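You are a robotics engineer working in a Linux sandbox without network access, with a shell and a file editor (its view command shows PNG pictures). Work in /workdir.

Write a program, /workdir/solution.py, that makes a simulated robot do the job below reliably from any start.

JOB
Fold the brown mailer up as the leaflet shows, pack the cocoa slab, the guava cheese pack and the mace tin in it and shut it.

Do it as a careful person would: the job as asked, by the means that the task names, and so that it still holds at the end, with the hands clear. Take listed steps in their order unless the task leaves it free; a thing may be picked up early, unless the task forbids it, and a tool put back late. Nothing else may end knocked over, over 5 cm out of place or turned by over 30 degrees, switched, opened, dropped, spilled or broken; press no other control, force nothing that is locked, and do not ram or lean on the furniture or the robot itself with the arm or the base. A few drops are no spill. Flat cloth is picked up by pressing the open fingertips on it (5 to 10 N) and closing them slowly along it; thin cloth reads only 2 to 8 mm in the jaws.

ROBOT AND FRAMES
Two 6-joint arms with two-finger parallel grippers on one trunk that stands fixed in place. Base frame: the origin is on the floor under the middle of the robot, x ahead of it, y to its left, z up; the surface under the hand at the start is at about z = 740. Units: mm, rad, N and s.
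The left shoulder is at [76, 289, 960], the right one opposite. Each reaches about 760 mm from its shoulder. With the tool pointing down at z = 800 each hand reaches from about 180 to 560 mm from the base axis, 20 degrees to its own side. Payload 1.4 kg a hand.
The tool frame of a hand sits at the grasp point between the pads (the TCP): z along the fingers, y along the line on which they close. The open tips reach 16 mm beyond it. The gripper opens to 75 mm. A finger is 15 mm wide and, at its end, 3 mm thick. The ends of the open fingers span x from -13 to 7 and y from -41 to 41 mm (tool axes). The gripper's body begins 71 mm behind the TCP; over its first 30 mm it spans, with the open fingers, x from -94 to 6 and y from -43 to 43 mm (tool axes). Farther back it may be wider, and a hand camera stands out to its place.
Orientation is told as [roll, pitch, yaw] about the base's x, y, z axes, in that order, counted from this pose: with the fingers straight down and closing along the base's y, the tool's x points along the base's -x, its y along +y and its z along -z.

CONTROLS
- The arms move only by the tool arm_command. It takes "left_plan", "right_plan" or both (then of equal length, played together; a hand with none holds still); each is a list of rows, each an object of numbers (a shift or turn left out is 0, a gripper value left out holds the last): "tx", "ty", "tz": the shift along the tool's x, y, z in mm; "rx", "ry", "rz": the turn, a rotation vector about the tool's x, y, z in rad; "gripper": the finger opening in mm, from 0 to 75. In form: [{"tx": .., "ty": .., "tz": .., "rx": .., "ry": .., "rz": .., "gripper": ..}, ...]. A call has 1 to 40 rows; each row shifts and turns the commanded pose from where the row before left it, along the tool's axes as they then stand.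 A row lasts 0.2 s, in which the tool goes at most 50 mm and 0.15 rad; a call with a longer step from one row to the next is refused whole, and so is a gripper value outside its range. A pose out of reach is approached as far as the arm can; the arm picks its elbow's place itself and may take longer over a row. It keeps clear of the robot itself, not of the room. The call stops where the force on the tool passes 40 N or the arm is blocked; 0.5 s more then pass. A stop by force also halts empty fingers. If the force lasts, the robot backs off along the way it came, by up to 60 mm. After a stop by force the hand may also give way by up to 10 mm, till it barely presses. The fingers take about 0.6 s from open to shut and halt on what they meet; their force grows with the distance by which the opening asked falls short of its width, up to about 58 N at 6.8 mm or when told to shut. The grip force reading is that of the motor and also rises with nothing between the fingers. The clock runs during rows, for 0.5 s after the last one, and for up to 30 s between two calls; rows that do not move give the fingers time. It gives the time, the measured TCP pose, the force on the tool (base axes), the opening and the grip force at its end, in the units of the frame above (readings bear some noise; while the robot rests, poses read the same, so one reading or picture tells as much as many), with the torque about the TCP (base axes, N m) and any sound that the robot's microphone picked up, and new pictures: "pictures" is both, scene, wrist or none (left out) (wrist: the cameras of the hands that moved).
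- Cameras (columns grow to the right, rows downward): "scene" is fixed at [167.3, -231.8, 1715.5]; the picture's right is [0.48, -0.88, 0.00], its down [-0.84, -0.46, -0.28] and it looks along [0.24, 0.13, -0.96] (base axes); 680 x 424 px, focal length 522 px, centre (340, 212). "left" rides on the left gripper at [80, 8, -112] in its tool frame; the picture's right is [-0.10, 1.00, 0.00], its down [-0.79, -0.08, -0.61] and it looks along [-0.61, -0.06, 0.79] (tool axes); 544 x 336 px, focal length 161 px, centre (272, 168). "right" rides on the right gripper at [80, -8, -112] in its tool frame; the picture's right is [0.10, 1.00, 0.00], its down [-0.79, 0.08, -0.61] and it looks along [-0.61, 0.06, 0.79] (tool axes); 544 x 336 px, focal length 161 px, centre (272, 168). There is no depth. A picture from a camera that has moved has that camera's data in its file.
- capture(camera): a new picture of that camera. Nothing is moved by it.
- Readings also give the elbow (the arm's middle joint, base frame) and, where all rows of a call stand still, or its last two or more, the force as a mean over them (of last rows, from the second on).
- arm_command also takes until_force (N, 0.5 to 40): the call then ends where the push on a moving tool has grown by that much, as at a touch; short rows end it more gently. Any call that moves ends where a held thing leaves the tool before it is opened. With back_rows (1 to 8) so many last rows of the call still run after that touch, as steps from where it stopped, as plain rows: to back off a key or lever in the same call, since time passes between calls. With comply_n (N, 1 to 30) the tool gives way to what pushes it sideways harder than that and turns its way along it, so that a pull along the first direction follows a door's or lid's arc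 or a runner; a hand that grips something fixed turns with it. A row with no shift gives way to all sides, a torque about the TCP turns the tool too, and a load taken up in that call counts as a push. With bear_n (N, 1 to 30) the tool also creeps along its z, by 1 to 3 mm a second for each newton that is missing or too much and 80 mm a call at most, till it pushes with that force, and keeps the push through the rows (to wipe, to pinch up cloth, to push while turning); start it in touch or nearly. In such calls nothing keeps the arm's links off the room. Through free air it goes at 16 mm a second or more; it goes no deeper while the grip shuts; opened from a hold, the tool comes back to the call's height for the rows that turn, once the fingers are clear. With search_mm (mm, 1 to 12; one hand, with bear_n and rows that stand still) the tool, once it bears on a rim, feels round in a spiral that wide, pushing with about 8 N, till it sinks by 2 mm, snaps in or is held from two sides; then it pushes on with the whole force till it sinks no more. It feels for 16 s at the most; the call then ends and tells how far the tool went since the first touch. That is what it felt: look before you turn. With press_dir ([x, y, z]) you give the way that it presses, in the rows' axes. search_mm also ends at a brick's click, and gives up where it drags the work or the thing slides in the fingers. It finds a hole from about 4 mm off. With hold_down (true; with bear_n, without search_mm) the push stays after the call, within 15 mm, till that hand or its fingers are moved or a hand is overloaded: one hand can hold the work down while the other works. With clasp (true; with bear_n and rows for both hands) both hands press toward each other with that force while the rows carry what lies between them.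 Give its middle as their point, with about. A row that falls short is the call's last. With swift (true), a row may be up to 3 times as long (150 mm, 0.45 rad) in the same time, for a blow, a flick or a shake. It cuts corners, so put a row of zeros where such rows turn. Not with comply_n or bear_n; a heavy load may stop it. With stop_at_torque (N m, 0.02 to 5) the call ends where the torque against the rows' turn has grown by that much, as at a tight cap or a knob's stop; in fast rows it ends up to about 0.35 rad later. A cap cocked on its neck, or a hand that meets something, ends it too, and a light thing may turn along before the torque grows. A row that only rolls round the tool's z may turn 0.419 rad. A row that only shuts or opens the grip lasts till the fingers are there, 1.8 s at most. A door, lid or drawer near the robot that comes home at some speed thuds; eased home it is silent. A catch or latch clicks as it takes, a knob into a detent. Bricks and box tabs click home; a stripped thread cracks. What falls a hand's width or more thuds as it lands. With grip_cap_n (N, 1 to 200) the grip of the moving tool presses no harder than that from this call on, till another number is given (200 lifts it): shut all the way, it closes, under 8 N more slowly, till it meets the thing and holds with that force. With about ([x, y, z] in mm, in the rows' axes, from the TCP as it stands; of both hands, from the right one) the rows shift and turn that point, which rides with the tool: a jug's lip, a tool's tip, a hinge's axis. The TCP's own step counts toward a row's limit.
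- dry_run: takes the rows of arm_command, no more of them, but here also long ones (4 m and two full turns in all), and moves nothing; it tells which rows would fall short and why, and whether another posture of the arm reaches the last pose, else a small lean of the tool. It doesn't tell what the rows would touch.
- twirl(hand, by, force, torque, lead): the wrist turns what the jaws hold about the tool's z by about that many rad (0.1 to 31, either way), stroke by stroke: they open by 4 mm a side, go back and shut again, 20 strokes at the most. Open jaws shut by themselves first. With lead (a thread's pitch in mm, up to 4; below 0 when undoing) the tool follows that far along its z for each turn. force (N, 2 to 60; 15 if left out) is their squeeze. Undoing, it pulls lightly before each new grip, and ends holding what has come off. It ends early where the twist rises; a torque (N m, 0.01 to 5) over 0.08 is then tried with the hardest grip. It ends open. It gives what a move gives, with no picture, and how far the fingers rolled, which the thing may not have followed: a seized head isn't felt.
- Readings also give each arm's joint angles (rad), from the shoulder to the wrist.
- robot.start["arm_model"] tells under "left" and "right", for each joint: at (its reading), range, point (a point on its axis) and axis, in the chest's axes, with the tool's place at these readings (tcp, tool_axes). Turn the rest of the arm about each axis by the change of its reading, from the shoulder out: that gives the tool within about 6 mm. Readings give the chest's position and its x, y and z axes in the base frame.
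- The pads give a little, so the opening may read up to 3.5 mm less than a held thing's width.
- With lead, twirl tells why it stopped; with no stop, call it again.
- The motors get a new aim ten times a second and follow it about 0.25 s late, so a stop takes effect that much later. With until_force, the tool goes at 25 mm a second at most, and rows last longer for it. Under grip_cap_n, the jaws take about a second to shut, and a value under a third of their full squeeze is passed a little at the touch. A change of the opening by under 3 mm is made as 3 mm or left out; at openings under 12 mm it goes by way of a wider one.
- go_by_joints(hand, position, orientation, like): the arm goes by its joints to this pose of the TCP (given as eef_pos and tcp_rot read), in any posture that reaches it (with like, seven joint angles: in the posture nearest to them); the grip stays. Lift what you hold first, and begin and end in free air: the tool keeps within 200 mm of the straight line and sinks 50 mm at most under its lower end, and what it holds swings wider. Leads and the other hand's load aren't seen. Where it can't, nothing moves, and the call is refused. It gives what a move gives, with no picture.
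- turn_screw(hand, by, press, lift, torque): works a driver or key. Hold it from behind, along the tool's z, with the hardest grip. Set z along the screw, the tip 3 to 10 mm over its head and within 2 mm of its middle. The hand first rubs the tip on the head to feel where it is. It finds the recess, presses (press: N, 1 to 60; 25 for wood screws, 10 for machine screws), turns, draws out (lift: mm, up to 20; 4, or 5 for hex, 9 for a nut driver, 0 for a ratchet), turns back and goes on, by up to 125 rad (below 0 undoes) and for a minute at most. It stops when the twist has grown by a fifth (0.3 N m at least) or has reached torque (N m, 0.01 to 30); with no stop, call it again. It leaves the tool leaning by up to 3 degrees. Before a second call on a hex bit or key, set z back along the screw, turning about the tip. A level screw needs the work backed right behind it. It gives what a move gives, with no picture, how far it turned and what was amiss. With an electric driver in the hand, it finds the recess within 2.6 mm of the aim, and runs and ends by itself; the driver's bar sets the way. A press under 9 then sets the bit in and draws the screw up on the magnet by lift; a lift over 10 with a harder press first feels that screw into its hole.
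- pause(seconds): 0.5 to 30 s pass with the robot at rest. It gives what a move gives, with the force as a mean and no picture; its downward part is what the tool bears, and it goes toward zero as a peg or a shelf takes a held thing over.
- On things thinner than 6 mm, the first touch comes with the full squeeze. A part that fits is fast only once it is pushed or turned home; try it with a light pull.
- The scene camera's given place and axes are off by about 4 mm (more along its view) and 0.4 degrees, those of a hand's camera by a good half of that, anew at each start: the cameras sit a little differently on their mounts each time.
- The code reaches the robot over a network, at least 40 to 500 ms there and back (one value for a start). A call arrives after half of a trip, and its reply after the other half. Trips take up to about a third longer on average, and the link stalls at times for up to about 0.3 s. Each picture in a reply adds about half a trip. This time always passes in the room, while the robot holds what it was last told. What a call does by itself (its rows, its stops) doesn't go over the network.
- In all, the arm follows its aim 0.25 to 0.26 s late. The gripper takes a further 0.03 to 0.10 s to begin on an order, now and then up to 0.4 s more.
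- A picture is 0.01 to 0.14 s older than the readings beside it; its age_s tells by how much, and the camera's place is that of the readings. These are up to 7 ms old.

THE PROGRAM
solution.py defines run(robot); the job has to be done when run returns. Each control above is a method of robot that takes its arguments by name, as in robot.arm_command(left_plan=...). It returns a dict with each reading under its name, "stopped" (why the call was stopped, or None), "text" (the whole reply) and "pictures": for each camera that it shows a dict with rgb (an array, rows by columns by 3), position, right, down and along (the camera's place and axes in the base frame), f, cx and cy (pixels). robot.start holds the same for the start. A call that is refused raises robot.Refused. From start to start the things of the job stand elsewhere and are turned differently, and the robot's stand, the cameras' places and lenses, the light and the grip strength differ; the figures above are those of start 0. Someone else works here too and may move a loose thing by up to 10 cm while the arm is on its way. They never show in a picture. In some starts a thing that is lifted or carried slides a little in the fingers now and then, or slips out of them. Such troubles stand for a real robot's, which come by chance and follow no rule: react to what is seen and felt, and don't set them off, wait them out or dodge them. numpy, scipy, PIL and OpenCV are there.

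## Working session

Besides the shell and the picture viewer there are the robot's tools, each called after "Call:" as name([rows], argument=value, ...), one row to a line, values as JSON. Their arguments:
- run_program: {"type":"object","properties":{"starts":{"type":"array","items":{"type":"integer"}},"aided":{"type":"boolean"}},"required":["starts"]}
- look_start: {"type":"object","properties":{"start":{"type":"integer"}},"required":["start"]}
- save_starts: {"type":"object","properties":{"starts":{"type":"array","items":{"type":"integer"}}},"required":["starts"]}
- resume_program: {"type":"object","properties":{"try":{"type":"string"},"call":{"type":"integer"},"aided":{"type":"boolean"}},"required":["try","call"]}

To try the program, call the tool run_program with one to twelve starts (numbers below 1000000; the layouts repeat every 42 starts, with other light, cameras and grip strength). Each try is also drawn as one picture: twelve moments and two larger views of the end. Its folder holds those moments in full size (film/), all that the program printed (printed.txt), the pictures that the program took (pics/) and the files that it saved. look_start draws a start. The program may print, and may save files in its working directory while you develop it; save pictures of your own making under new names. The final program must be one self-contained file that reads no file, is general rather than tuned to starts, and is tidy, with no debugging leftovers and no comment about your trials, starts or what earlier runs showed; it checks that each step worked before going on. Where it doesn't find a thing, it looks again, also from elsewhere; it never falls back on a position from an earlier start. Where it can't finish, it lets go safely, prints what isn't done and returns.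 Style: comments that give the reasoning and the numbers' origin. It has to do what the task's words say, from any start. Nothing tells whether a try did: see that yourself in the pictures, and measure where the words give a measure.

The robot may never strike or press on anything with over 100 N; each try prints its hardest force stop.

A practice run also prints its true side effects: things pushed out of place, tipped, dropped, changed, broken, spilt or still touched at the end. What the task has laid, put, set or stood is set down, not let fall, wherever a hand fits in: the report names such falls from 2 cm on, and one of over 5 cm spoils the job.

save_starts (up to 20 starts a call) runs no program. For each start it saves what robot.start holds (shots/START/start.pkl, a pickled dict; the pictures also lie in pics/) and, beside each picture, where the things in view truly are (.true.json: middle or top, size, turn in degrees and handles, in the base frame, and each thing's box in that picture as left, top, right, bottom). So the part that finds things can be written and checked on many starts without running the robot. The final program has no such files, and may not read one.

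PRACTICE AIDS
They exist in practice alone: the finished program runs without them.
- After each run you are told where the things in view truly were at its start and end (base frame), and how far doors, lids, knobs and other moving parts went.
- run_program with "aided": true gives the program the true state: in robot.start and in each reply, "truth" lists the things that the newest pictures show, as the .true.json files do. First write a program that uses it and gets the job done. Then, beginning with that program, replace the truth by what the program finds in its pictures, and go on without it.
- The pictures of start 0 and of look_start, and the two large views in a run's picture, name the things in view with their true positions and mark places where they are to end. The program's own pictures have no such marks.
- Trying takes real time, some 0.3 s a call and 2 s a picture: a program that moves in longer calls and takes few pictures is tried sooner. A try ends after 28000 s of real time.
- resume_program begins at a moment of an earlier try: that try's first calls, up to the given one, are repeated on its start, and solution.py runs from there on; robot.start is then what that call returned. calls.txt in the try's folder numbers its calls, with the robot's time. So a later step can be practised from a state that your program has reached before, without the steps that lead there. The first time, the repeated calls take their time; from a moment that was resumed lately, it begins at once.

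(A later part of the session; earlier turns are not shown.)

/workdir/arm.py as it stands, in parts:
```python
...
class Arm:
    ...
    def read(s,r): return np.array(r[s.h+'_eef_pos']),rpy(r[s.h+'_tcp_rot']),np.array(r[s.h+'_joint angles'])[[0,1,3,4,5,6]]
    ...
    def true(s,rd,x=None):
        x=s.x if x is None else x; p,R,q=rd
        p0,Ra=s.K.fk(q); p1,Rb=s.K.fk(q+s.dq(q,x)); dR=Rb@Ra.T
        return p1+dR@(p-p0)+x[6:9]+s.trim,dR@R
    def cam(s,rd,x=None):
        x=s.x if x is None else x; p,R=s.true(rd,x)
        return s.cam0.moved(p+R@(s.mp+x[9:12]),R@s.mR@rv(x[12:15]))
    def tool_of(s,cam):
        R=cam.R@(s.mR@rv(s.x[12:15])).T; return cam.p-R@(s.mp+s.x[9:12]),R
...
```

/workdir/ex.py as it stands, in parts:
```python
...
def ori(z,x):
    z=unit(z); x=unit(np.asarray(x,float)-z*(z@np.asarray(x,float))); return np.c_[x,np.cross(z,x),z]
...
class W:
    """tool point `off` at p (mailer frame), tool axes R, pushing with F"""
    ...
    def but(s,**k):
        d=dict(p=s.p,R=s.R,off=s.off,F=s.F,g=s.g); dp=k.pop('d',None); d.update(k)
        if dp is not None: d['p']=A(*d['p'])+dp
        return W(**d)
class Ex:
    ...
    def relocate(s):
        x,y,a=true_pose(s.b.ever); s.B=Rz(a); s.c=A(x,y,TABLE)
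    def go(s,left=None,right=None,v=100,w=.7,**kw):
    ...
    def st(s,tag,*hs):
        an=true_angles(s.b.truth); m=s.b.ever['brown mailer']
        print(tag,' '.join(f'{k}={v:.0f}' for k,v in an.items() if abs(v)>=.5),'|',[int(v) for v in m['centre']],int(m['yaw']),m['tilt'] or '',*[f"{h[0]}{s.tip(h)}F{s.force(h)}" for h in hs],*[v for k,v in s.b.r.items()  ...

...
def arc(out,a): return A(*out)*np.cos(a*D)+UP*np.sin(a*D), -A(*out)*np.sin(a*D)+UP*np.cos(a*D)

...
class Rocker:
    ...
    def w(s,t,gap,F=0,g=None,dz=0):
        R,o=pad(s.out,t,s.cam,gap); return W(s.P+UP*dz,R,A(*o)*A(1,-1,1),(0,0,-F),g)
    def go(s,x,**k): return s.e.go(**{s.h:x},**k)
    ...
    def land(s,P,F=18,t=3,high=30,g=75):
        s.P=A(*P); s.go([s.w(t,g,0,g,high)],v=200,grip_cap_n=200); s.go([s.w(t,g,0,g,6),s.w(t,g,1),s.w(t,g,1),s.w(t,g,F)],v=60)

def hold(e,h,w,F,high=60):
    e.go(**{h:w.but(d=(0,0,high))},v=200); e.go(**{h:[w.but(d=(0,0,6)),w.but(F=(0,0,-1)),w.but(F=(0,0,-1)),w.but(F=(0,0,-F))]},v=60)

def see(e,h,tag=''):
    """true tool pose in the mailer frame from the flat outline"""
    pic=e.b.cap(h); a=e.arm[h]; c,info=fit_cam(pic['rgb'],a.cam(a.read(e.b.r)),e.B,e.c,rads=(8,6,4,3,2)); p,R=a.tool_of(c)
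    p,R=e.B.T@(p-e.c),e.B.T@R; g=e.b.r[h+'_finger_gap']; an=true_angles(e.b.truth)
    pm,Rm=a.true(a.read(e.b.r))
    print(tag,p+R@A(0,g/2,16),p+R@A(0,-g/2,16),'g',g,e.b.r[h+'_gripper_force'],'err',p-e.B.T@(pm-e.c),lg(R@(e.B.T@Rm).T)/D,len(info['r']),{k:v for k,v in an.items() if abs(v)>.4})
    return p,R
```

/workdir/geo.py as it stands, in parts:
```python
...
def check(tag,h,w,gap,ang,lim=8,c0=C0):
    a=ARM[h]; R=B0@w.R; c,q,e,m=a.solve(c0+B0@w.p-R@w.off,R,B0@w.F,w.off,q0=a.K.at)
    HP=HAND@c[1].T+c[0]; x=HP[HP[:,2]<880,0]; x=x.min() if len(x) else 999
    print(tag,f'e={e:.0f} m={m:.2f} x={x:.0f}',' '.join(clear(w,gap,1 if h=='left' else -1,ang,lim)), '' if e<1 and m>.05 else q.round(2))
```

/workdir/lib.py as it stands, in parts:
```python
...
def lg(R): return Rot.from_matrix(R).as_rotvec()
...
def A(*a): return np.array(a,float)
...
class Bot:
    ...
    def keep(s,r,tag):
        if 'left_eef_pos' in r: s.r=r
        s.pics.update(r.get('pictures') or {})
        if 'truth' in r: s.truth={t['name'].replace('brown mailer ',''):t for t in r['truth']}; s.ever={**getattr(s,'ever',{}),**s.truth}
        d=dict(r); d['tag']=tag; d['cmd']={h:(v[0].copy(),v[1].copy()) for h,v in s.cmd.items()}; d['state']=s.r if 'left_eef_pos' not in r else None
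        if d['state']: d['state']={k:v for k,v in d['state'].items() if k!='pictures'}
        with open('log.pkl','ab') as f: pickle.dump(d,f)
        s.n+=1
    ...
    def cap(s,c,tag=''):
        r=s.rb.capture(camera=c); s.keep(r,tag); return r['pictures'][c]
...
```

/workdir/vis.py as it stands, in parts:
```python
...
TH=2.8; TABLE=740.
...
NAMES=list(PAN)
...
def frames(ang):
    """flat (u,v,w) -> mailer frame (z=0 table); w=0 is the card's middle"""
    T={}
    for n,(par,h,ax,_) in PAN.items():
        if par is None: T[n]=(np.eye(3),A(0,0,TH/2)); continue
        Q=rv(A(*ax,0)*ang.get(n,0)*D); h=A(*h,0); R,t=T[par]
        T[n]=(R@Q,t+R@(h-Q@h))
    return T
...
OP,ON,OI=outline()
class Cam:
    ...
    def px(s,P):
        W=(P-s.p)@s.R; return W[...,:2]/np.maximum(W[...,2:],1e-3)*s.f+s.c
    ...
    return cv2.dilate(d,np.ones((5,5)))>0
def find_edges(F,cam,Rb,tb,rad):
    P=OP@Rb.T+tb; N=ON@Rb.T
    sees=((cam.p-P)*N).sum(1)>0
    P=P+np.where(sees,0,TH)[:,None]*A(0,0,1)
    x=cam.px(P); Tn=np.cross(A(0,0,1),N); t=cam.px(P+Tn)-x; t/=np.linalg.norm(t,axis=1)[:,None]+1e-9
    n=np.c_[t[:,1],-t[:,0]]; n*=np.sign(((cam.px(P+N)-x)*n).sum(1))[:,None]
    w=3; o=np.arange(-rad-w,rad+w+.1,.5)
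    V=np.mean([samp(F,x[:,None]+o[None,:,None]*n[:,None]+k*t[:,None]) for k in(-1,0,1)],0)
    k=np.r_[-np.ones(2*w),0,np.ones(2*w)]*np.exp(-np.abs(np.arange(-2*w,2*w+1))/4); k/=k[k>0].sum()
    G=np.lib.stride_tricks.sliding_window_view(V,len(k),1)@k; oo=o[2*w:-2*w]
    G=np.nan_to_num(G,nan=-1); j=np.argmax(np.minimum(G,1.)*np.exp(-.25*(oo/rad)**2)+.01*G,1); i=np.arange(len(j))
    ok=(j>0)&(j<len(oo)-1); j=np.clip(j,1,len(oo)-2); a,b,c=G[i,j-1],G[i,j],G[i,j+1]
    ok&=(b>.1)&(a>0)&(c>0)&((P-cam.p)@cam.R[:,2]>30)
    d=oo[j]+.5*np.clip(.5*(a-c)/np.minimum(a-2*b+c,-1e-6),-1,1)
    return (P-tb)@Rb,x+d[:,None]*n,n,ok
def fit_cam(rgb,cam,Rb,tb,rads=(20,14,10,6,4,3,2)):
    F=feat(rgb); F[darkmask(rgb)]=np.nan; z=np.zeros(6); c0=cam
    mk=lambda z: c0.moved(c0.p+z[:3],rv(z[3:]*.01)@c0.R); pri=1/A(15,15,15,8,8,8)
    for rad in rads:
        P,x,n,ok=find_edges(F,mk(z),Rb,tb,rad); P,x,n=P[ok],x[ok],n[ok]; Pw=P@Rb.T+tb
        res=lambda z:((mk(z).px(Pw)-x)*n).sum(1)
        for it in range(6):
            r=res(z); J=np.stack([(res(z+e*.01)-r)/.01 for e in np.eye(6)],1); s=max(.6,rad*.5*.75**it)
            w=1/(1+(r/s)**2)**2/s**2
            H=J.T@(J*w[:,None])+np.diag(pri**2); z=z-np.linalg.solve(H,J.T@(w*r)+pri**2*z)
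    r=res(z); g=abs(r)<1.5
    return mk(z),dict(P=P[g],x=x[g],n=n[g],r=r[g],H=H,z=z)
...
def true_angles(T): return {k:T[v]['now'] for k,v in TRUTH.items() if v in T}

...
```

```bash
cd /workdir
cat > fold.py <<'E'
from ex import *
HN={1:'right',-1:'left'}
def ang(e,n): return true_angles(e.b.ever).get(n,0)
def gap(e,h): return e.b.r[h+'_finger_gap']
def park(e,*ss):
    e.go(**{HN[s]:W((200*s,-10,140),ori((-.3*s,0,-1),(s,-.5,0)),g=None) for s in ss},v=200)
def rock(e,h,P,out,cam,tilt,g0=75,F=15,cap=12,gmin=54,high=25,t0=2.5):
    k=Rocker(e,h,out,cam); k.land(P,high=high,F=F,g=g0,t=t0)
    k.go([k.w(t0,g0-2,F,0)]*4,grip_cap_n=cap); o=[gap(e,h)]; t=t0
    for t1 in(-10,-25,tilt):
        if gap(e,h)<gmin: break
        t=t1; k.go([k.w(t,gap(e,h),F)],w=.5); o.append(gap(e,h))
    e.st(f'rock {o}')
    if gap(e,h)>=gmin: e.b.keep(e.rb.pause(seconds=2),'')
    g=gap(e,h); k.go([k.w(t*.55,g,F),k.w(t*.4,75,10,75),k.w(min(t*.2,3),75,5),k.w(t*.1,75,0,dz=high+15)],w=.6,grip_cap_n=200,pictures='wrist'); e.relocate()
    e.st('  rest')
def stage1(e):
    for s in(1,-1):
        park(e,-s)
        for i in range(4):
            rock(e,HN[s],(148*s,-25,2.8),(s,0,0),(0,-1,0),-60)
            if ang(e,'inner'+'RL'[s<0])>10: break
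    park(e,-1)
    for i in range(4):
        rock(e,'right',(95,50,2.8),(0,1,0),(1,0,0),-65,g0=68,F=18,cap=10)
        if ang(e,'back')>15: break
    for i in range(6):
        th=ang(e,'front'); d=np.clip(72-66*np.cos(th*D),4,32)
        rock(e,'right',(35,-51.5+d,2.8),(0,-1,0),(1,0,0),-33,gmin=54 if th<9 else 25,F=18,high=25)
        if ang(e,'front')>45: break
E
cat > solution.py <<'E'
import sys; sys.path.insert(0,'/workdir')
from fold import *
def run(robot):
    e=Ex(robot,34); stage1(e); e.b.cap('scene')
E
```

```text
(no output)
```

Call:
resume_program(try="020_start34", call=6, aided=true)

```text
start 34: the program crashed; ended at 21 s after 6 calls; force stops 0; side effects: spice mailer right inner is still touched; picture: runs/033_start34/film.png
truly, at the start (base frame, mm): brown mailer middle [341.0, 49.0, 741.0], turned -81.0 degrees; cocoa slab middle [543.0, 255.0, 748.0], turned -61.0 degrees; brown mailer inside top [345.0, 50.0, 743.0], turned -81.0 degrees; guava cheese pack middle [552.0, 411.0, 748.0], turned -31.0 degrees; mace tin middle [595.0, -233.0, 748.0], turned -163.0 degrees; brown mailer right wall top middle [365.0, -101.0, 741.0], turned to -0.0 degrees (shut 90.0, open 0.0); brown mailer right outer wall middle [359.0, -65.0, 741.0], turned to -0.0 degrees (shut 90.0, open 0.0); brown mailer right front ear middle [276.0, -65.0, 741.0], turned to -0.0 degrees (shut 90.0, open 0.0); brown mailer right inner wall middle [370.0, -135.0, 741.0], turned to -0.0 degrees (shut 90.0, open 0.0); brown mailer right back ear middle [439.0, -39.0, 741.0], turned to 0.0 degrees (shut 90.0, open 0.0); brown mailer front wall middle [259.0, 36.0, 741.0], turned to 0.0 degrees (shut 90.0, open 0.0); brown mailer left inner wall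 middle [313.0, 234.0, 741.0], turned to -0.0 degrees (shut 90.0, open 0.0); brown mailer left wall top middle [318.0, 199.0, 741.0], turned to -0.0 degrees (shut 90.0, open 0.0); brown mailer left outer wall middle [324.0, 164.0, 741.0], turned to -0.0 degrees (shut 90.0, open 0.0); brown mailer back wall middle [425.0, 62.0, 741.0], turned to -0.0 degrees (shut 90.0, open 0.0); brown mailer left front ear middle [244.0, 138.0, 741.0], turned to -0.0 degrees (shut 90.0, open 0.0)
truly, at the end (base frame, mm): brown mailer middle [365.0, 10.0, 742.0], turned -87.0 degrees; cocoa slab middle [543.0, 255.0, 748.0], turned -61.0 degrees; brown mailer inside top [369.0, 11.0, 743.0], turned -87.0 degrees; guava cheese pack middle [552.0, 411.0, 748.0], turned -31.0 degrees; mace tin middle [595.0, -233.0, 748.0], turned -163.0 degrees; brown mailer right inner wall middle [374.0, -172.0, 758.0], turned to 22.5 degrees (shut 90.0, open 0.0); brown mailer right wall top middle [372.0, -141.0, 742.0], turned to 7.3 degrees (shut 90.0, open 0.0); brown mailer right outer wall middle [371.0, -105.0, 741.0], turned to -0.1 degrees (shut 90.0, open 0.0); brown mailer right front ear middle [287.0, -96.0, 742.0], turned to 0.0 degrees (shut 90.0, open 0.0); brown mailer left inner wall middle [356.0, 197.0, 742.0], turned to -0.0 degrees (shut 90.0, open 0.0); brown mailer left wall top middle [358.0, 162.0, 742.0], turned to 0.1 degrees (shut 90.0, open 0.0); brown mailer left outer wall middle [359.0, 126.0, 742.0], turned to -0.0 degrees (shut 90.0, open 0.0); brown mailer front wall middle [281.0, 6.0, 742.0], turned to 0.0 degrees (shut 90.0, open 0.0); brown mailer left front ear middle [278.0, 109.0, 742.0], turned to 0.0 degrees (shut 90.0, open 0.0); brown mailer left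 back ear middle [442.0, 117.0, 742.0], turned to 0.0 degrees (shut 90.0, open 0.0); brown mailer back wall middle [449.0, 15.0, 742.0], turned to -0.0 degrees (shut 90.0, open 0.0)
truly, parts that move: brown mailer right wall top turns from 90 (shut) to 0 (open) degrees: -0 at the start, -0 to 7.4 on the way, 7.3 at the end; brown mailer right outer wall turns from 90 (shut) to 0 (open) degrees: -0 at the start, -0.1 to -0 on the way, -0.1 at the end; brown mailer right front ear turns from 90 (shut) to 0 (open) degrees: -0 at the start, -0 to -0 on the way, 0 at the end; brown mailer right inner wall turns from 90 (shut) to 0 (open) degrees: -0 at the start, -0 to 22.5 on the way, 22.5 at the end; brown mailer right back ear turns from 90 (shut) to 0 (open) degrees: 0 at the start, 0 to 0 on the way, 0 at the end; brown mailer front wall turns from 90 (shut) to 0 (open) degrees: 0 at the start, 0 to 0 on the way, 0 at the end; brown mailer left inner wall turns from 90 (shut) to 0 (open) degrees: -0 at the start, -0 to -0 on the way, -0 at the end; brown mailer left wall top turns from 90 (shut) to 0 (open) degrees: -0 at the start, -0 to 0.1 on the way, 0.1 at the end
Traceback (most recent call last):
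  File "solution.py", line 4, in run
    e=Ex(robot,34); stage1(e); e.b.cap('scene')
                    ~~~~~~^^^
  File "/workdir/fold.py", line 21, in stage1
    rock(e,HN[s],(148*s,-25,2.8),(s,0,0),(0,-1,0),-60)
    ~~~~^^^^^^^^^^^^^^^^^^^^^^^^^^^^^^^^^^^^^^^^^^^^^^
  File "/workdir/fold.py", line 12, in rock
    t=t1; k.go([k.w(t,gap(e,h),F)],w=.5); o.append(gap(e,h))
          ~~~~^^^^^^^^^^^^^^^^^^^^^^^^^^
  File "/workdir/ex.py", line 91, in go
    def go(s,x,**k): return s.e.go(**{s.h:x},**k)
                            ~~~~~~^^^^^^^^^^^^^^^
  File "/workdir/ex.py", line 53, in go
    if e>2 or m<-.02: raise RuntimeError(f'UNREACH {h} {t.p} {e:.1f} {q.round(2)} {m:.2f}')
                      ^^^^^^^^^^^^^^^^^^^^^^^^^^^^^^^^^^^^^^^^^^^^^^^^^^^^^^^^^^^^^^^^^^^^^
RuntimeError: UNREACH right [148.  -25.    2.8] 4.4 [0.8 1.2 1.1 1.5 2.2 1. ] 0.25
```

```bash
cd /workdir && sed -i 's/(0,-1,0),-60)/(0,-1,0),-48)/' fold.py && python3 - <<'E'
from opt import *
class K: pass
for tag,h,P,out,cam,ts in(('innerR','right',(148,-25,2.8),(1,0,0),(0,-1,0),(-48,-55)),('innerL','left',(-148,-25,2.8),(-1,0,0),(0,-1,0),(-48,)),('back','right',(95,50,2.8),(0,1,0),(1,0,0),(-55,-65,-70)),('front','right',(35,-45,2.8),(0,-1,0),(1,0,0),(-33,-36))):
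    k=Rocker(None,h,out,cam); k.P=A(*P)
    for t in ts: check(f'{tag}{t}',h,k.w(t,60,18),60,{},lim=4)
E
```

```text
innerR-48 e=0 m=0.39 x=247 outerR/tip:0 topR/tip:0 
innerR-55 e=5 m=0.25 x=248 outerR/tip:0 outerR/finger:4 topR/tip:0 [0.7 1.2 1.1 1.5 2.2 1. ]
innerL-48 e=0 m=0.39 x=247 outerL/tip:0 topL/tip:0 
back-55 e=0 m=0.70 x=264 base/tip:0 base/finger:4 outerR/tip:0 outerR/finger:4 
back-65 e=0 m=0.65 x=259 base/tip:0 base/finger:1 outerR/tip:0 outerR/finger:1 
back-70 e=0 m=0.51 x=259 base/tip:0 base/finger:0 outerR/tip:0 outerR/finger:0 table/finger:3 
front-33 e=0 m=0.33 x=274 base/tip:0 
front-36 e=0 m=0.26 x=279 base/tip:0 
```

Call:
resume_program(try="020_start34", call=6, aided=true)

```text
start 34: the program ran to its end; ended at 150 s after 74 calls; force stops 0; side effects: none; picture: runs/034_start34/film.png
truly, at the start (base frame, mm): brown mailer middle [341.0, 49.0, 741.0], turned -81.0 degrees; cocoa slab middle [543.0, 255.0, 748.0], turned -61.0 degrees; brown mailer inside top [345.0, 50.0, 743.0], turned -81.0 degrees; guava cheese pack middle [552.0, 411.0, 748.0], turned -31.0 degrees; mace tin middle [595.0, -233.0, 748.0], turned -163.0 degrees; brown mailer right wall top middle [365.0, -101.0, 741.0], turned to -0.0 degrees (shut 90.0, open 0.0); brown mailer right outer wall middle [359.0, -65.0, 741.0], turned to -0.0 degrees (shut 90.0, open 0.0); brown mailer right front ear middle [276.0, -65.0, 741.0], turned to -0.0 degrees (shut 90.0, open 0.0); brown mailer right inner wall middle [370.0, -135.0, 741.0], turned to -0.0 degrees (shut 90.0, open 0.0); brown mailer right back ear middle [439.0, -39.0, 741.0], turned to 0.0 degrees (shut 90.0, open 0.0); brown mailer front wall middle [259.0, 36.0, 741.0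], turned to 0.0 degrees (shut 90.0, open 0.0); brown mailer left inner wall middle [313.0, 234.0, 741.0], turned to -0.0 degrees (shut 90.0, open 0.0); brown mailer left wall top middle [318.0, 199.0, 741.0], turned to -0.0 degrees (shut 90.0, open 0.0); brown mailer left outer wall middle [324.0, 164.0, 741.0], turned to -0.0 degrees (shut 90.0, open 0.0); brown mailer back wall middle [425.0, 62.0, 741.0], turned to -0.0 degrees (shut 90.0, open 0.0); brown mailer left front ear middle [244.0, 138.0, 741.0], turned to -0.0 degrees (shut 90.0, open 0.0)
truly, at the end (base frame, mm): brown mailer middle [341.0, -3.0, 741.0], turned -84.0 degrees; cocoa slab middle [543.0, 255.0, 748.0], turned -61.0 degrees; brown mailer inside top [345.0, -2.0, 743.0], turned -84.0 degrees; guava cheese pack middle [552.0, 411.0, 748.0], turned -31.0 degrees; mace tin middle [595.0, -233.0, 748.0], turned -163.0 degrees; brown mailer front wall middle [257.0, -11.0, 742.0], turned to 0.0 degrees (shut 90.0, open 0.0); brown mailer right front ear middle [269.0, -113.0, 742.0], turned to 0.1 degrees (shut 90.0, open 0.0); brown mailer right outer wall middle [352.0, -118.0, 742.0], turned to 0.0 degrees (shut 90.0, open 0.0); brown mailer left inner wall middle [322.0, 182.0, 752.0], turned to 19.1 degrees (shut 90.0, open 0.0); brown mailer left front ear middle [248.0, 91.0, 742.0], turned to 0.1 degrees (shut 90.0, open 0.0); brown mailer right wall top middle [356.0, -154.0, 742.0], turned to 0.0 degrees (shut 90.0, open 0.0); brown mailer left wall top middle [325.0, 148.0, 742.0], turned to -0.8 degrees (shut 90.0, open 0.0); brown mailer back wall middle [421.0, 5.0, 755.0], turned to 24.7 degrees (shut 90.0, open 0.0); brown mailer right back ear middle [430.0, -97.0, 754.0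], turned to -0.7 degrees (shut 90.0, open 0.0); brown mailer right inner wall middle [359.0, -187.0, 752.0], turned to 19.5 degrees (shut 90.0, open 0.0); brown mailer left outer wall middle [329.0, 113.0, 742.0], turned to 0.1 degrees (shut 90.0, open 0.0)
truly, parts that move: brown mailer right wall top turns from 90 (shut) to 0 (open) degrees: -0 at the start, -1.3 to 3.7 on the way, 0 at the end; brown mailer right outer wall turns from 90 (shut) to 0 (open) degrees: -0 at the start, -0.1 to 0.1 on the way, 0 at the end; brown mailer right front ear turns from 90 (shut) to 0 (open) degrees: -0 at the start, -0 to 0.1 on the way, 0.1 at the end; brown mailer right inner wall turns from 90 (shut) to 0 (open) degrees: -0 at the start, -0.1 to 52.4 on the way, 19.5 at the end; brown mailer right back ear turns from 90 (shut) to 0 (open) degrees: 0 at the start, -0.7 to 4.5 on the way, -0.7 at the end; brown mailer front wall turns from 90 (shut) to 0 (open) degrees: 0 at the start, 0 to 0.1 on the way, 0 at the end; brown mailer left inner wall turns from 90 (shut) to 0 (open) degrees: -0 at the start, -0.1 to 51.3 on the way, 19.1 at the end; brown mailer left wall top turns from 90 (shut) to 0 (open) degrees: -0 at the start, -1.3 to 1.8 on the way, -0.8 at the end
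rock [70.7, 46.7]  | [365, 7, 742] -87 
  rest  | [363, 2, 742] -86 
rock [65.4, 65.3, 59.2, 57.9] innerR=52 | [363, 3, 742] -86 
  rest topR=-1 innerR=18 | [362, 30, 742] -89 
rock [68.2, 59.5, 59.5, 58.6] topR=-1 innerR=19 topL=1 innerL=51 | [363, 30, 742] -89 
  rest topR=-1 innerR=19 topL=-1 innerL=18 | [363, 7, 742] -87 
rock [64.2, 63.8, 28.2] back=2 lid=-1 bearR=1 innerR=19 topL=-1 innerL=18 | [363, 6, 742] -86 
  rest back=3 lid=-1 bearR=1 innerR=19 topL=-1 innerL=18 | [364, 5, 744] -85 3
rock [64.3, 63.8, 47.8] back=5 bearR=1 innerR=19 topL=-1 innerL=18 | [363, 5, 742] -85 1
  rest back=5 innerR=19 topL=-1 innerL=18 | [364, 4, 742] -84 1
rock [64.2, 63.7, 58.2, 57.8] back=65 lid=-1 innerR=19 topL=-1 innerL=18 | [362, 4, 742] -84 
  rest back=22 bearR=-1 innerR=19 topL=-1 innerL=18 | [370, 2, 742] -81 
rock [56.5, 38.6] back=23 bearR=-1 innerR=19 topL=-1 innerL=18 | [366, 2, 741] -81 
  rest back=23 bearR=-1 innerR=19 topL=-1 innerL=19 | [364, 1, 741] -82 
rock [55.0, 32.6] back=24 bearR=-1 innerR=19 topL=-1 innerL=19 | [359, 1, 742] -82 
  rest back=24 bearR=-1 innerR=19 topL=-1 innerL=19 | [358, 0, 741] -82 
rock [59.0, 38.1] back=24 bearR=-1 innerR=19 topL=-1 innerL=19 | [354, 0, 742] -83 
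  rest back=24 bearR=-1 innerR=19 topL=-1 innerL=19 | [352, -1, 741] -83 
rock [51.2] back=24 bearR=-1 innerR=19 topL=-1 innerL=19 | [349, 0, 742] -83 
  rest back=25 bearR=-1 innerR=19 topL=-1 innerL=19 | [354, -2, 742] -83 
rock [56.6, 22.4] back=25 bearR=-1 innerR=19 topL=-1 innerL=19 | [348, -2, 741] -83 
  rest back=25 bearR=-1 innerR=20 topL=-1 innerL=19 | [346, -2, 741] -84 
rock [57.8, 37.4] back=25 bearR=-1 innerR=20 topL=-1 innerL=19 | [342, -2, 742] -84 
  rest back=25 bearR=-1 innerR=20 topL=-1 innerL=19 | [341, -3, 741] -84
```

```bash
cd /workdir && python3 - <<'E'
s=open('vis.py').read()
s=s.replace('''def find_edges(F,cam,Rb,tb,rad):
    P=OP@Rb.T+tb; N=ON@Rb.T
    sees=((cam.p-P)*N).sum(1)>0
    P=P+np.where(sees,0,TH)[:,None]*A(0,0,1)
    x=cam.px(P); Tn=np.cross(A(0,0,1),N);''','''def find_edges(F,cam,Rb,tb,rad,ang={}):
    T=frames(ang); Rs=np.array([Rb@T[n][0] for n in NAMES])[OI]; ts=np.array([Rb@T[n][1]+tb for n in NAMES])[OI]
    P=np.einsum('nij,nj->ni',Rs,OP)+ts; N=np.einsum('nij,nj->ni',Rs,ON); Z=Rs[:,:,2]
    sees=((cam.p-P)*N).sum(1)>0
    P=P+(np.where(sees,-TH/2,TH/2)*np.sign(((cam.p-P)*Z).sum(1)))[:,None]*Z
    x=cam.px(P); Tn=np.cross(Z,N);''')
s=s.replace("rads=(20,14,10,6,4,3,2)):","rads=(20,14,10,6,4,3,2),ang={}):").replace("find_edges(F,mk(z),Rb,tb,rad)","find_edges(F,mk(z),Rb,tb,rad,ang)")
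open('vis.py','w').write(s)
s=open('ex.py').read()
s=s.replace("e.B,e.c,rads=(8,6,4,3,2)); p,R","e.B,e.c,rads=(8,6,4,3,2),ang=true_angles(e.b.ever)); p,R")
s+='''
def align(e,h):
    """shift the hand's model so that it agrees with what its camera sees of the blank"""
    pic=e.b.cap(h); a=e.arm[h]; rd=a.read(e.b.r); c,info=fit_cam(pic['rgb'],a.cam(rd),e.B,e.c,rads=(8,6,4,3,2),ang=true_angles(e.b.ever)); p,R=a.tool_of(c); pm,Rm=a.true(rd)
    d=(p+R@A(0,0,16))-(pm+Rm@A(0,0,16)); a.trim=a.trim+d*A(1,1,0); print('    align',d,lg(R@Rm.T)/D,len(info['r']))
'''
s=s.replace("v=200,grip_cap_n=200); s.go([s.w(t,g,0,g,6),","v=200,grip_cap_n=200); s.go([s.w(t,g,0,g,10)]); align(s.e,s.h); s.go([s.w(t,g,0,g,6),")
open('ex.py','w').write(s)
s=open('fold.py').read()
s=s.replace("k.go([k.w(t*.55,g,F),k.w(t*.4,75,10,75),k.w(min(t*.2,3),75,5),k.w(t*.1,75,0,dz=high+15)],w=.6","k.go([k.w(t*.5,g,F),k.w(t*.45,g,3),k.w(t*.45,g,0,75),k.w(t*.45,g,0,75),k.w(t*.4,g,0,dz=10),k.w(t*.2,75,0,dz=high+15)],w=.6")
s=s.replace("d=np.clip(72-66*np.cos(th*D),4,32)","d=np.clip(69-66*np.cos(th*D),3,32)").replace("(95,50,2.8)","(94,51,2.8)").replace("(148*s,-25","(150*s,-25")
open('fold.py','w').write(s)
E
```

```text
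(no output)
```

Call:
resume_program(try="020_start34", call=6, aided=true)

```text
start 34: the program crashed; ended at 157 s after 94 calls; force stops 3, the hardest at 53 N; side effects: spice mailer front is still touched; picture: runs/035_start34/film.png
truly, at the start (base frame, mm): brown mailer middle [341.0, 49.0, 741.0], turned -81.0 degrees; cocoa slab middle [543.0, 255.0, 748.0], turned -61.0 degrees; brown mailer inside top [345.0, 50.0, 743.0], turned -81.0 degrees; guava cheese pack middle [552.0, 411.0, 748.0], turned -31.0 degrees; mace tin middle [595.0, -233.0, 748.0], turned -163.0 degrees; brown mailer right wall top middle [365.0, -101.0, 741.0], turned to -0.0 degrees (shut 90.0, open 0.0); brown mailer right outer wall middle [359.0, -65.0, 741.0], turned to -0.0 degrees (shut 90.0, open 0.0); brown mailer right front ear middle [276.0, -65.0, 741.0], turned to -0.0 degrees (shut 90.0, open 0.0); brown mailer right inner wall middle [370.0, -135.0, 741.0], turned to -0.0 degrees (shut 90.0, open 0.0); brown mailer right back ear middle [439.0, -39.0, 741.0], turned to 0.0 degrees (shut 90.0, open 0.0); brown mailer front wall middle [259.0, 36.0, 741.0], turned to 0.0 degrees (shut 90.0, open 0.0); brown mailer left inner wall middle [313.0, 234.0, 741.0], turned to -0.0 degrees (shut 90.0, open 0.0); brown mailer left wall top middle [318.0, 199.0, 741.0], turned to -0.0 degrees (shut 90.0, open 0.0); brown mailer left outer wall middle [324.0, 164.0, 741.0], turned to -0.0 degrees (shut 90.0, open 0.0); brown mailer back wall middle [425.0, 62.0, 741.0], turned to -0.0 degrees (shut 90.0, open 0.0); brown mailer left front ear middle [244.0, 138.0, 741.0], turned to -0.0 degrees (shut 90.0, open 0.0)
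truly, at the end (base frame, mm): brown mailer middle [419.0, 0.0, 741.0], turned -88.0 degrees; cocoa slab middle [543.0, 255.0, 748.0], turned -61.0 degrees; brown mailer inside top [423.0, 0.0, 743.0], turned -88.0 degrees; guava cheese pack middle [552.0, 411.0, 748.0], turned -31.0 degrees; mace tin middle [595.0, -233.0, 748.0], turned -163.0 degrees; brown mailer front wall middle [339.0, -2.0, 757.0], turned to 28.7 degrees (shut 90.0, open 0.0); brown mailer right front ear middle [343.0, -105.0, 757.0], turned to 1.3 degrees (shut 90.0, open 0.0); brown mailer left front ear middle [337.0, 100.0, 757.0], turned to 1.3 degrees (shut 90.0, open 0.0); brown mailer right outer wall middle [422.0, -116.0, 742.0], turned to 0.8 degrees (shut 90.0, open 0.0); brown mailer left outer wall middle [415.0, 116.0, 742.0], turned to 0.8 degrees (shut 90.0, open 0.0); brown mailer back wall middle [503.0, 3.0, 746.0], turned to 7.1 degrees (shut 90.0, open 0.0); brown mailer left inner wall middle [413.0, 185.0, 753.0], turned to 19.5 degrees (shut 90.0, open 0.0); brown mailer left wall top middle [414.0, 152.0, 742.0], turned to -1.0 degrees (shut 90.0, open 0.0); brown mailer right back ear middle [504.0, -100.0, 745.0], turned to 0.0 degrees (shut 90.0, open 0.0); brown mailer right inner wall middle [424.0, -185.0, 753.0], turned to 19.4 degrees (shut 90.0, open 0.0); brown mailer left back ear middle [498.0, 105.0, 745.0], turned to 0.2 degrees (shut 90.0, open 0.0)
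truly, parts that move: brown mailer right wall top turns from 90 (shut) to 0 (open) degrees: -0 at the start, -1.3 to 1.3 on the way, -0.1 at the end; brown mailer right outer wall turns from 90 (shut) to 0 (open) degrees: -0 at the start, -0.1 to 2.4 on the way, 0.8 at the end; brown mailer right front ear turns from 90 (shut) to 0 (open) degrees: -0 at the start, -0 to 1.3 on the way, 1.3 at the end; brown mailer right inner wall turns from 90 (shut) to 0 (open) degrees: -0 at the start, -0.1 to 51.5 on the way, 19.4 at the end; brown mailer right back ear turns from 90 (shut) to 0 (open) degrees: 0 at the start, 0 to 6.2 on the way, 0 at the end; brown mailer front wall turns from 90 (shut) to 0 (open) degrees: 0 at the start, 0 to 51.8 on the way, 28.7 at the end; brown mailer left inner wall turns from 90 (shut) to 0 (open) degrees: -0 at the start, -0 to 51.7 on the way, 19.5 at the end; brown mailer left wall top turns from 90 (shut) to 0 (open) degrees: -0 at the start, -1.3 to 3.2 on the way, -1 at the end
ght [ 35.  -46.8   2.8] 175.0
BODY right [ 35.  -46.8   2.8] 172.0
BODY right [ 35.  -46.8   2.8] 168.0
BODY right [ 35.  -46.8   2.8] 168.0
BODY right [ 35.  -46.8   2.8] 168.0
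BODY right [ 35.  -46.8   2.8] 168.0
RESYNC  right None [('right hand out of reach, approached as far as the arm can', "row 1 (row 1: the arm would meet the robot's body; short by 7.0 mm and 0.017 rad)")]
rock [62.1, 61.1, 60.6, 60.5] front=52 back=6 fearR=1 innerR=19 fearL=1 topL=-1 innerL=19 | [325, 21, 741] -91 
RESYNC  right stopped in row 11 (right hand): the force on the tool passed its limit at 53 N (the readings are from after the stop); the commanded pose is now the measured one []
  rest front=13 back=7 fearR=1 outerR=1 innerR=19 fearL=1 outerL=1 topL=-1 innerL=19 | [342, 12, 747] -92 6
    align [-10.5 -11.2  -2.8] [ 0.4 -1.1 -0.9] 18
rock [60.0, 59.7, 59.7, 59.5] front=39 back=6 fearR=1 outerR=1 innerR=19 fearL=1 outerL=1 topL=-1 innerL=19 | [358, 15, 741] -84 
RESYNC  right stopped in row 3 (right hand): the force on the tool passed its limit at 51 N (the readings are from after the stop); the commanded pose is now the measured one []
  rest front=11 back=6 fearR=1 outerR=1 innerR=19 fearL=1 outerL=1 topL=-1 innerL=20 | [380, -1, 746] -94 5
    align [-23.2   2.3   0.9] [ 0.9  0.5 -1.6] 43
Traceback (most recent call last):
  File "solution.py", line 4, in run
    e=Ex(robot,34); stage1(e); e.b.cap('scene')
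                    ~~~~~~^^^
  File "/workdir/fold.py", line 29, in stage1
    rock(e,'right',(35,-51.5+d,2.8),(0,-1,0),(1,0,0),-33,gmin=54 if th<9 else 25,F=18,high=25)
    ~~~~^^^^^^^^^^^^^^^^^^^^^^^^^^^^^^^^^^^^^^^^^^^^^^^^^^^^^^^^^^^^^^^^^^^^^^^^^^^^^^^^^^^^^^
  File "/workdir/fold.py", line 12, in rock
    t=t1; k.go([k.w(t,gap(e,h),F)],w=.5); o.append(gap(e,h))
          ~~~~^^^^^^^^^^^^^^^^^^^^^^^^^^
  File "/workdir/ex.py", line 91, in go
    def go(s,x,**k): return s.e.go(**{s.h:x},**k)
                            ~~~~~~^^^^^^^^^^^^^^^
  File "/workdir/ex.py", line 53, in go
    if e>2 or m<-.02: raise RuntimeError(f'UNREACH {h} {t.p} {e:.1f} {q.round(2)} {m:.2f}')
                      ^^^^^^^^^^^^^^^^^^^^^^^^^^^^^^^^^^^^^^^^^^^^^^^^^^^^^^^^^^^^^^^^^^^^^
RuntimeError: UNREACH right [ 35.  -47.3   2.8] 3.9 [ 0.7  1.3  0.7  1.5  1.2 -0.9] 0.21
```

```bash
cd /workdir && grep -v BODY runs/035_start34/printed.txt | head -32 | cut -c1-200; grep -n "stopped" runs/035_start34/log.txt | cut -c1-220
```

```text
    align [0.8 1.2 3.9] [0.1 0.1 0.3] 172
rock [68.2, 59.5, 59.2, 58.6] topR=0 innerR=51 | [365, 11, 742] -87 
  rest topR=-1 innerR=18 | [362, 31, 742] -89 
    align [2.3 0.9 4.6] [ 0.   0.3 -0.4] 148
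rock [66.2, 65.9, 59.0, 57.8] topR=-1 innerR=18 innerL=52 | [362, 31, 742] -89 
  rest topR=-1 innerR=19 topL=-1 innerL=18 | [362, 8, 742] -86 
    align [-1.2 -0.7  1. ] [ 0.1  0.2 -0.3] 137
rock [62.2, 61.8, 61.0, 20.5] back=6 bearR=1 innerR=19 topL=-1 innerL=19 | [362, 8, 742] -85 
  rest back=6 bearR=1 innerR=19 topL=-1 innerL=19 | [358, 11, 746] -88 5
    align [-2.   0.5  5.5] [-1.  -5.2 -0.1] 68
rock [53.8] back=6 outerR=1 innerR=19 topL=-1 innerL=19 | [360, 11, 747] -87 6
  rest back=6 innerR=19 topL=-1 innerL=19 | [355, 12, 746] -88 4
    align [ 0.4 -1.2  5.8] [-0.9 -4.9 -0.3] 63
rock [42.6] back=6 outerR=1 innerR=19 topL=-1 innerL=19 | [354, 12, 747] -88 6
  rest back=6 outerR=1 innerR=19 topL=-1 innerL=19 | [338, 16, 747] -92 6
    align [ 1.  -0.1  5. ] [-0.1 -5.9 -0.5] 105
rock [29.8] back=6 outerR=1 innerR=19 topL=-1 innerL=19 | [337, 17, 747] -92 6
  rest back=6 outerR=1 innerR=19 topL=-1 innerL=19 | [325, 24, 747] -96 6
    align [  1.2  -0.  -14. ] [-1.4 -6.2  0.3] 75
RESYNC  right None [('right hand out of reach, approached as far as the arm can', "row 4 (row 4: the arm would meet the robot's body; short by 5.0 mm and 0.017 rad)")]
RESYNC  right None [('right hand out of reach, approached as far as the arm can', "row 1 (row 1: the arm would meet the robot's body; short by 7.0 mm and 0.017 rad)")]
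rock [57.3, 29.0] back=6 innerR=19 topL=-1 innerL=19 | [327, 24, 742] -96 
  rest back=6 innerR=19 topL=-1 innerL=19 | [340, 23, 746] -94 5
    align [ 0.8  1.5 -4.7] [-1.7 -3.1 -0.4] 83
RESYNC  right None [('right hand out of reach, approached as far as the arm can', "row 9 (row 9: the arm would meet the robot's body; short by 7.0 mm and 0.017 rad)")]
RESYNC  right None [('right hand out of reach, approached as far as the arm can', "row 1 (row 1: the arm would meet the robot's body; short by 5.0 mm and 0.017 rad)")]
rock [65.6, 63.2, 62.7, 61.6] front=37 back=5 innerR=19 topL=-1 innerL=19 | [337, 23, 741] -94 
RESYNC  right stopped in row 3 (right hand): the force on the tool passed its limit at 52 N (the readings are from after the stop); the commanded pose is now the measured one []
  rest front=13 back=5 fearR=1 innerR=19 fearL=1 topL=-1 innerL=19 | [325, 21, 746] -93 5
    align [-4.5  2.6 -1.8] [-1.3 -1.4 -2.2] 72
RESYNC  right None [('right hand out of reach, approached as far as the arm can', "row 6 (row 6: the arm would meet the robot's body; short by 7.0 mm and 0.017 rad)")]
RESYNC  right None [('right hand out of reach, approached as far as the arm can', "row 1 (row 1: the arm would meet the robot's body; short by 7.0 mm and 0.017 rad)")]
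56:#67 t=119.4  r: p=[253.9, 4.3, 771.0] e=[-6.6, 6.8, 32.0] F=[-2.4, -4.2, 2.3] g=0.0 stopped in row 3 (right hand): the force on the tool passed its limit at 52 N (the readings are from after the stop); the commanded p
64:#77 t=134.8  r: p=[233.9, 3.4, 771.1] e=[4.9, 1.8, 31.9] F=[0.9, 2.3, 2.0] g=54.2 stopped in row 11 (right hand): the force on the tool passed its limit at 53 N (the readings are from after the stop); the commanded po
72:#87 t=148.2  r: p=[283.7, -1.0, 764.7] e=[-16.0, 6.1, 38.2] F=[0.2, -1.1, 1.5] g=17.0 stopped in row 3 (right hand): the force on the tool passed its limit at 51 N (the readings are from after the stop); the commanded
```

```bash
cd /workdir
cat > fold.py <<'E'
from ex import *
HN={1:'right',-1:'left'}
def ang(e,n): return true_angles(e.b.ever).get(n,0)
def gap(e,h): return e.b.r[h+'_finger_gap']
def park(e,*ss,**k):
    e.go(**{HN[s]:W((200*s,-10,140),ori((-.3*s,0,-1),(s,-.5,0)),g=None) for s in ss},v=200,**k)
def rock(e,h,P,out,cam,tilt,g0=75,F=15,cap=12,gmin=54,high=25,t0=2.5):
    k=Rocker(e,h,out,cam); k.land(P,high=high,F=F,g=g0,t=t0)
    k.go([k.w(t0,g0-2,F,0)]*4,grip_cap_n=cap); o=[gap(e,h)]; t=t0
    for t1 in(-10,-22,tilt):
        if gap(e,h)<gmin: break
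        t=t1; k.go([k.w(t,gap(e,h),F)],w=.5); o.append(gap(e,h))
    e.st(f'rock {o}')
    if gap(e,h)>=gmin: e.b.keep(e.rb.pause(seconds=2),'')
    g=gap(e,h); k.go([k.w(t*.5,g,F),k.w(t*.45,g,3,75),k.w(t*.45,g,0,75),k.w(t*.4,g,0,dz=10),k.w(t*.2,75,0,dz=high+15)],w=.6,pictures='wrist'); e.relocate()
    e.st('  rest')
def inner(e):
    for s in(1,-1):
        park(e,-s)
        for i in range(4):
            rock(e,HN[s],(150*s,-25,2.8),(s,0,0),(0,-1,0),-48)
            if ang(e,'inner'+'RL'[s<0])>10: break
HOLD=W((-138,0,2.8),ori((.7,0,-1),(0,-1,0)),g=0)
def front(e):
    park(e,1); e.go(left=[HOLD.but(d=(0,0,60))]*4,grip_cap_n=200,v=200); hold(e,'left',HOLD,22)
    for i in range(6):
        th=ang(e,'front'); d=np.clip(69-66*np.cos(th*D),3,32)
        rock(e,'right',(35,-51.5+d,2.8),(0,-1,0),(1,0,0),-32,gmin=54 if th<9 else 25,F=15,high=25 if th<9 else 15)
        if ang(e,'front')>45: break
def front_push(e):
    out=A(0,-1,0); H=A(25,-51.5,0); R=ori((-.3,.3,-1),(1,0,0))
    def at(a,F=0,s=-4):
        d,t=arc(out,a); return W(H+d*50+t*s,R,F=t*F,g=0)
    a0=ang(e,'front')-8
    e.go(right=[W((35,-60,110),R,g=75)]+[at(a0).but(p=(25,at(a0).p[1]-4,100))]*4+[at(a0)],v=150,grip_cap_n=200)
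    def sweep(a0,a1,F=0): e.go(right=[at(a,F) for a in np.linspace(a0,a1,int(abs(a1-a0)/10)+2)],v=70)
    sweep(a0,100); sweep(100,135,3); e.st('135','right','left'); sweep(135,148,8); e.st('148','right','left')
    e.b.keep(e.rb.pause(seconds=15),''); e.st('held'); e.b.cap('right'); sweep(145,75); e.go(right=W((25,-80,120),R),pictures='wrist'); e.st('front done'); e.relocate()
def back_rock(e):
    for i in range(4):
        rock(e,'right',(94,54,2.8),(0,1,0),(1,0,0),-35,g0=64,F=14,cap=10,high=70 if i==0 else 25)
        if ang(e,'back')>5: break
E
cat > solution.py <<'E'
import sys; sys.path.insert(0,'/workdir')
from fold import *
def run(robot):
    e=Ex(robot,34); inner(e); front(e); front_push(e); back_rock(e); e.b.cap('scene')
E
```

```text
(no output)
```

Call:
resume_program(try="020_start34", call=6, aided=true)

```text
start 34: the program crashed; ended at 141 s after 72 calls; force stops 0; side effects: spice mailer left side is still touched; picture: runs/036_start34/film.png
truly, at the start (base frame, mm): brown mailer middle [341.0, 49.0, 741.0], turned -81.0 degrees; cocoa slab middle [543.0, 255.0, 748.0], turned -61.0 degrees; brown mailer inside top [345.0, 50.0, 743.0], turned -81.0 degrees; guava cheese pack middle [552.0, 411.0, 748.0], turned -31.0 degrees; mace tin middle [595.0, -233.0, 748.0], turned -163.0 degrees; brown mailer right wall top middle [365.0, -101.0, 741.0], turned to -0.0 degrees (shut 90.0, open 0.0); brown mailer right outer wall middle [359.0, -65.0, 741.0], turned to -0.0 degrees (shut 90.0, open 0.0); brown mailer right front ear middle [276.0, -65.0, 741.0], turned to -0.0 degrees (shut 90.0, open 0.0); brown mailer right inner wall middle [370.0, -135.0, 741.0], turned to -0.0 degrees (shut 90.0, open 0.0); brown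 mailer right back ear middle [439.0, -39.0, 741.0], turned to 0.0 degrees (shut 90.0, open 0.0); brown mailer front wall middle [259.0, 36.0, 741.0], turned to 0.0 degrees (shut 90.0, open 0.0); brown mailer left inner wall middle [313.0, 234.0, 741.0], turned to -0.0 degrees (shut 90.0, open 0.0); brown mailer left wall top middle [318.0, 199.0, 741.0], turned to -0.0 degrees (shut 90.0, open 0.0); brown mailer left outer wall middle [324.0, 164.0, 741.0], turned to -0.0 degrees (shut 90.0, open 0.0); brown mailer back wall middle [425.0, 62.0, 741.0], turned to -0.0 degrees (shut 90.0, open 0.0); brown mailer left front ear middle [244.0, 138.0, 741.0], turned to -0.0 degrees (shut 90.0, open 0.0)
truly, at the end (base frame, mm): brown mailer middle [424.0, 31.0, 742.0], turned -64.0 degrees; cocoa slab middle [540.0, 276.0, 748.0], turned -67.0 degrees; brown mailer inside top [428.0, 33.0, 743.0], turned -64.0 degrees; guava cheese pack middle [552.0, 411.0, 748.0], turned -31.0 degrees; mace tin middle [595.0, -233.0, 748.0], turned -163.0 degrees; brown mailer left wall top middle [358.0, 168.0, 741.0], turned to 0.4 degrees (shut 90.0, open 0.0); brown mailer left outer wall middle [373.0, 135.0, 741.0], turned to -0.0 degrees (shut 90.0, open 0.0); brown mailer left inner wall middle [344.0, 196.0, 755.0], turned to 24.6 degrees (shut 90.0, open 0.0); brown mailer left front ear middle [311.0, 90.0, 761.0], turned to 0.0 degrees (shut 90.0, open 0.0); brown mailer left back ear middle [453.0, 159.0, 742.0], turned to 0.0 degrees (shut 90.0, open 0.0); brown mailer front wall middle [355.0, -3.0, 761.0], turned to 38.1 degrees (shut 90.0, open 0.0); brown mailer back wall middle [500.0, 68.0, 742.0], turned to -0.0 degrees (shut 90.0, open 0.0); brown mailer left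 lid wing middle [532.0, 190.0, 742.0], turned to 0.4 degrees (shut 90.0, open 0.0); brown mailer right front ear middle [401.0, -95.0, 761.0], turned to 0.0 degrees (shut 90.0, open 0.0); brown mailer lid middle [574.0, 104.0, 742.0], turned to 0.0 degrees (shut 90.0, open 0.0); brown mailer right outer wall middle [475.0, -73.0, 742.0], turned to 0.1 degrees (shut 90.0, open 0.0)
truly, parts that move: brown mailer right wall top turns from 90 (shut) to 0 (open) degrees: -0 at the start, -0.5 to 1.7 on the way, -0.5 at the end; brown mailer right outer wall turns from 90 (shut) to 0 (open) degrees: -0 at the start, -0.1 to 0.1 on the way, 0.1 at the end; brown mailer right front ear turns from 90 (shut) to 0 (open) degrees: -0 at the start, -0 to -0 on the way, 0 at the end; brown mailer right inner wall turns from 90 (shut) to 0 (open) degrees: -0 at the start, -0 to 51.5 on the way, 23.6 at the end; brown mailer right back ear turns from 90 (shut) to 0 (open) degrees: 0 at the start, 0 to 0 on the way, 0 at the end; brown mailer front wall turns from 90 (shut) to 0 (open) degrees: 0 at the start, 0 to 97.8 on the way, 38.1 at the end; brown mailer left inner wall turns from 90 (shut) to 0 (open) degrees: -0 at the start, -0 to 51.4 on the way, 24.6 at the end; brown mailer left wall top turns from 90 (shut) to 0 (open) degrees: -0 at the start, -0.3 to 1.4 on the way, 0.4 at the end
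-0.5 -0.  -0.2] 93
rock [61.4, 61.0, 60.5, 59.2] front=49 topR=-0 innerR=24 innerL=25 | [365, 10, 741] -87 
  rest front=24 topR=-0 innerR=24 innerL=25 | [365, 10, 741] -87 
    align [ 0.  -0.2  1.9] [-0.5  0.1 -0. ] 87
rock [59.5, 55.0, 54.6, 54.1] front=63 topR=-0 innerR=24 innerL=25 | [365, 10, 741] -87 
  rest front=33 topR=-0 innerR=24 innerL=25 | [365, 10, 741] -87 
    align [-0.   0.5  1.9] [-0.5  0.3 -0.1] 86
rock [59.4, 37.0, 14.7] front=98 topR=-0 innerL=25 | [364, 10, 741] -87 
  rest front=51 topR=-0 innerR=24 innerL=25 | [365, 10, 741] -87 
135 front=25 topR=-0 innerL=25 | [416, 27, 742] -68  r[ 47.8 -41.   29.3]F[-3.3  6.5 -5.9] l[-144.5    4.    -2.8]F[  0.4   0.4 -21.8]
148 front=27 topR=-0 innerL=25 | [424, 31, 742] -64  r[36.6 -7.2 23.2]F[-0.7  1.8 -2.8] l[-144.6    4.6   -2.6]F[  0.6   0.4 -21.9]
held front=29 topR=-0 innerL=25 | [424, 31, 742] -64 
front done front=38 innerL=25 | [424, 31, 742] -64 
Traceback (most recent call last):
  File "solution.py", line 4, in run
    e=Ex(robot,34); inner(e); front(e); front_push(e); back_rock(e); e.b.cap('scene')
                                                       ~~~~~~~~~^^^
  File "/workdir/fold.py", line 41, in back_rock
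    rock(e,'right',(94,54,2.8),(0,1,0),(1,0,0),-35,g0=64,F=14,cap=10,high=70 if i==0 else 25)
    ~~~~^^^^^^^^^^^^^^^^^^^^^^^^^^^^^^^^^^^^^^^^^^^^^^^^^^^^^^^^^^^^^^^^^^^^^^^^^^^^^^^^^^^^^
  File "/workdir/fold.py", line 8, in rock
    k=Rocker(e,h,out,cam); k.land(P,high=high,F=F,g=g0,t=t0)
                           ~~~~~~^^^^^^^^^^^^^^^^^^^^^^^^^^^
  File "/workdir/ex.py", line 94, in land
    s.P=A(*P); s.go([s.w(t,g,0,g,high)],v=200,grip_cap_n=200); s.go([s.w(t,g,0,g,10)]); align(s.e,s.h); s.go([s.w(t,g,0,g,6),s.w(t,g,1),s.w(t,g,1),s.w(t,g,F)],v=60)
               ~~~~^^^^^^^^^^^^^^^^^^^^^^^^^^^^^^^^^^^^^^^^^^
  File "/workdir/ex.py", line 91, in go
    def go(s,x,**k): return s.e.go(**{s.h:x},**k)
                            ~~~~~~^^^^^^^^^^^^^^^
  File "/workdir/ex.py", line 53, in go
    if e>2 or m<-.02: raise RuntimeError(f'UNREACH {h} {t.p} {e:.1f} {q.round(2)} {m:.2f}')
                      ^^^^^^^^^^^^^^^^^^^^^^^^^^^^^^^^^^^^^^^^^^^^^^^^^^^^^^^^^^^^^^^^^^^^^
RuntimeError: UNREACH right [94.  54.  72.8] 30.3 [ 0.6  1.3  0.4  1.4  1.6 -1.4] 0.22
```

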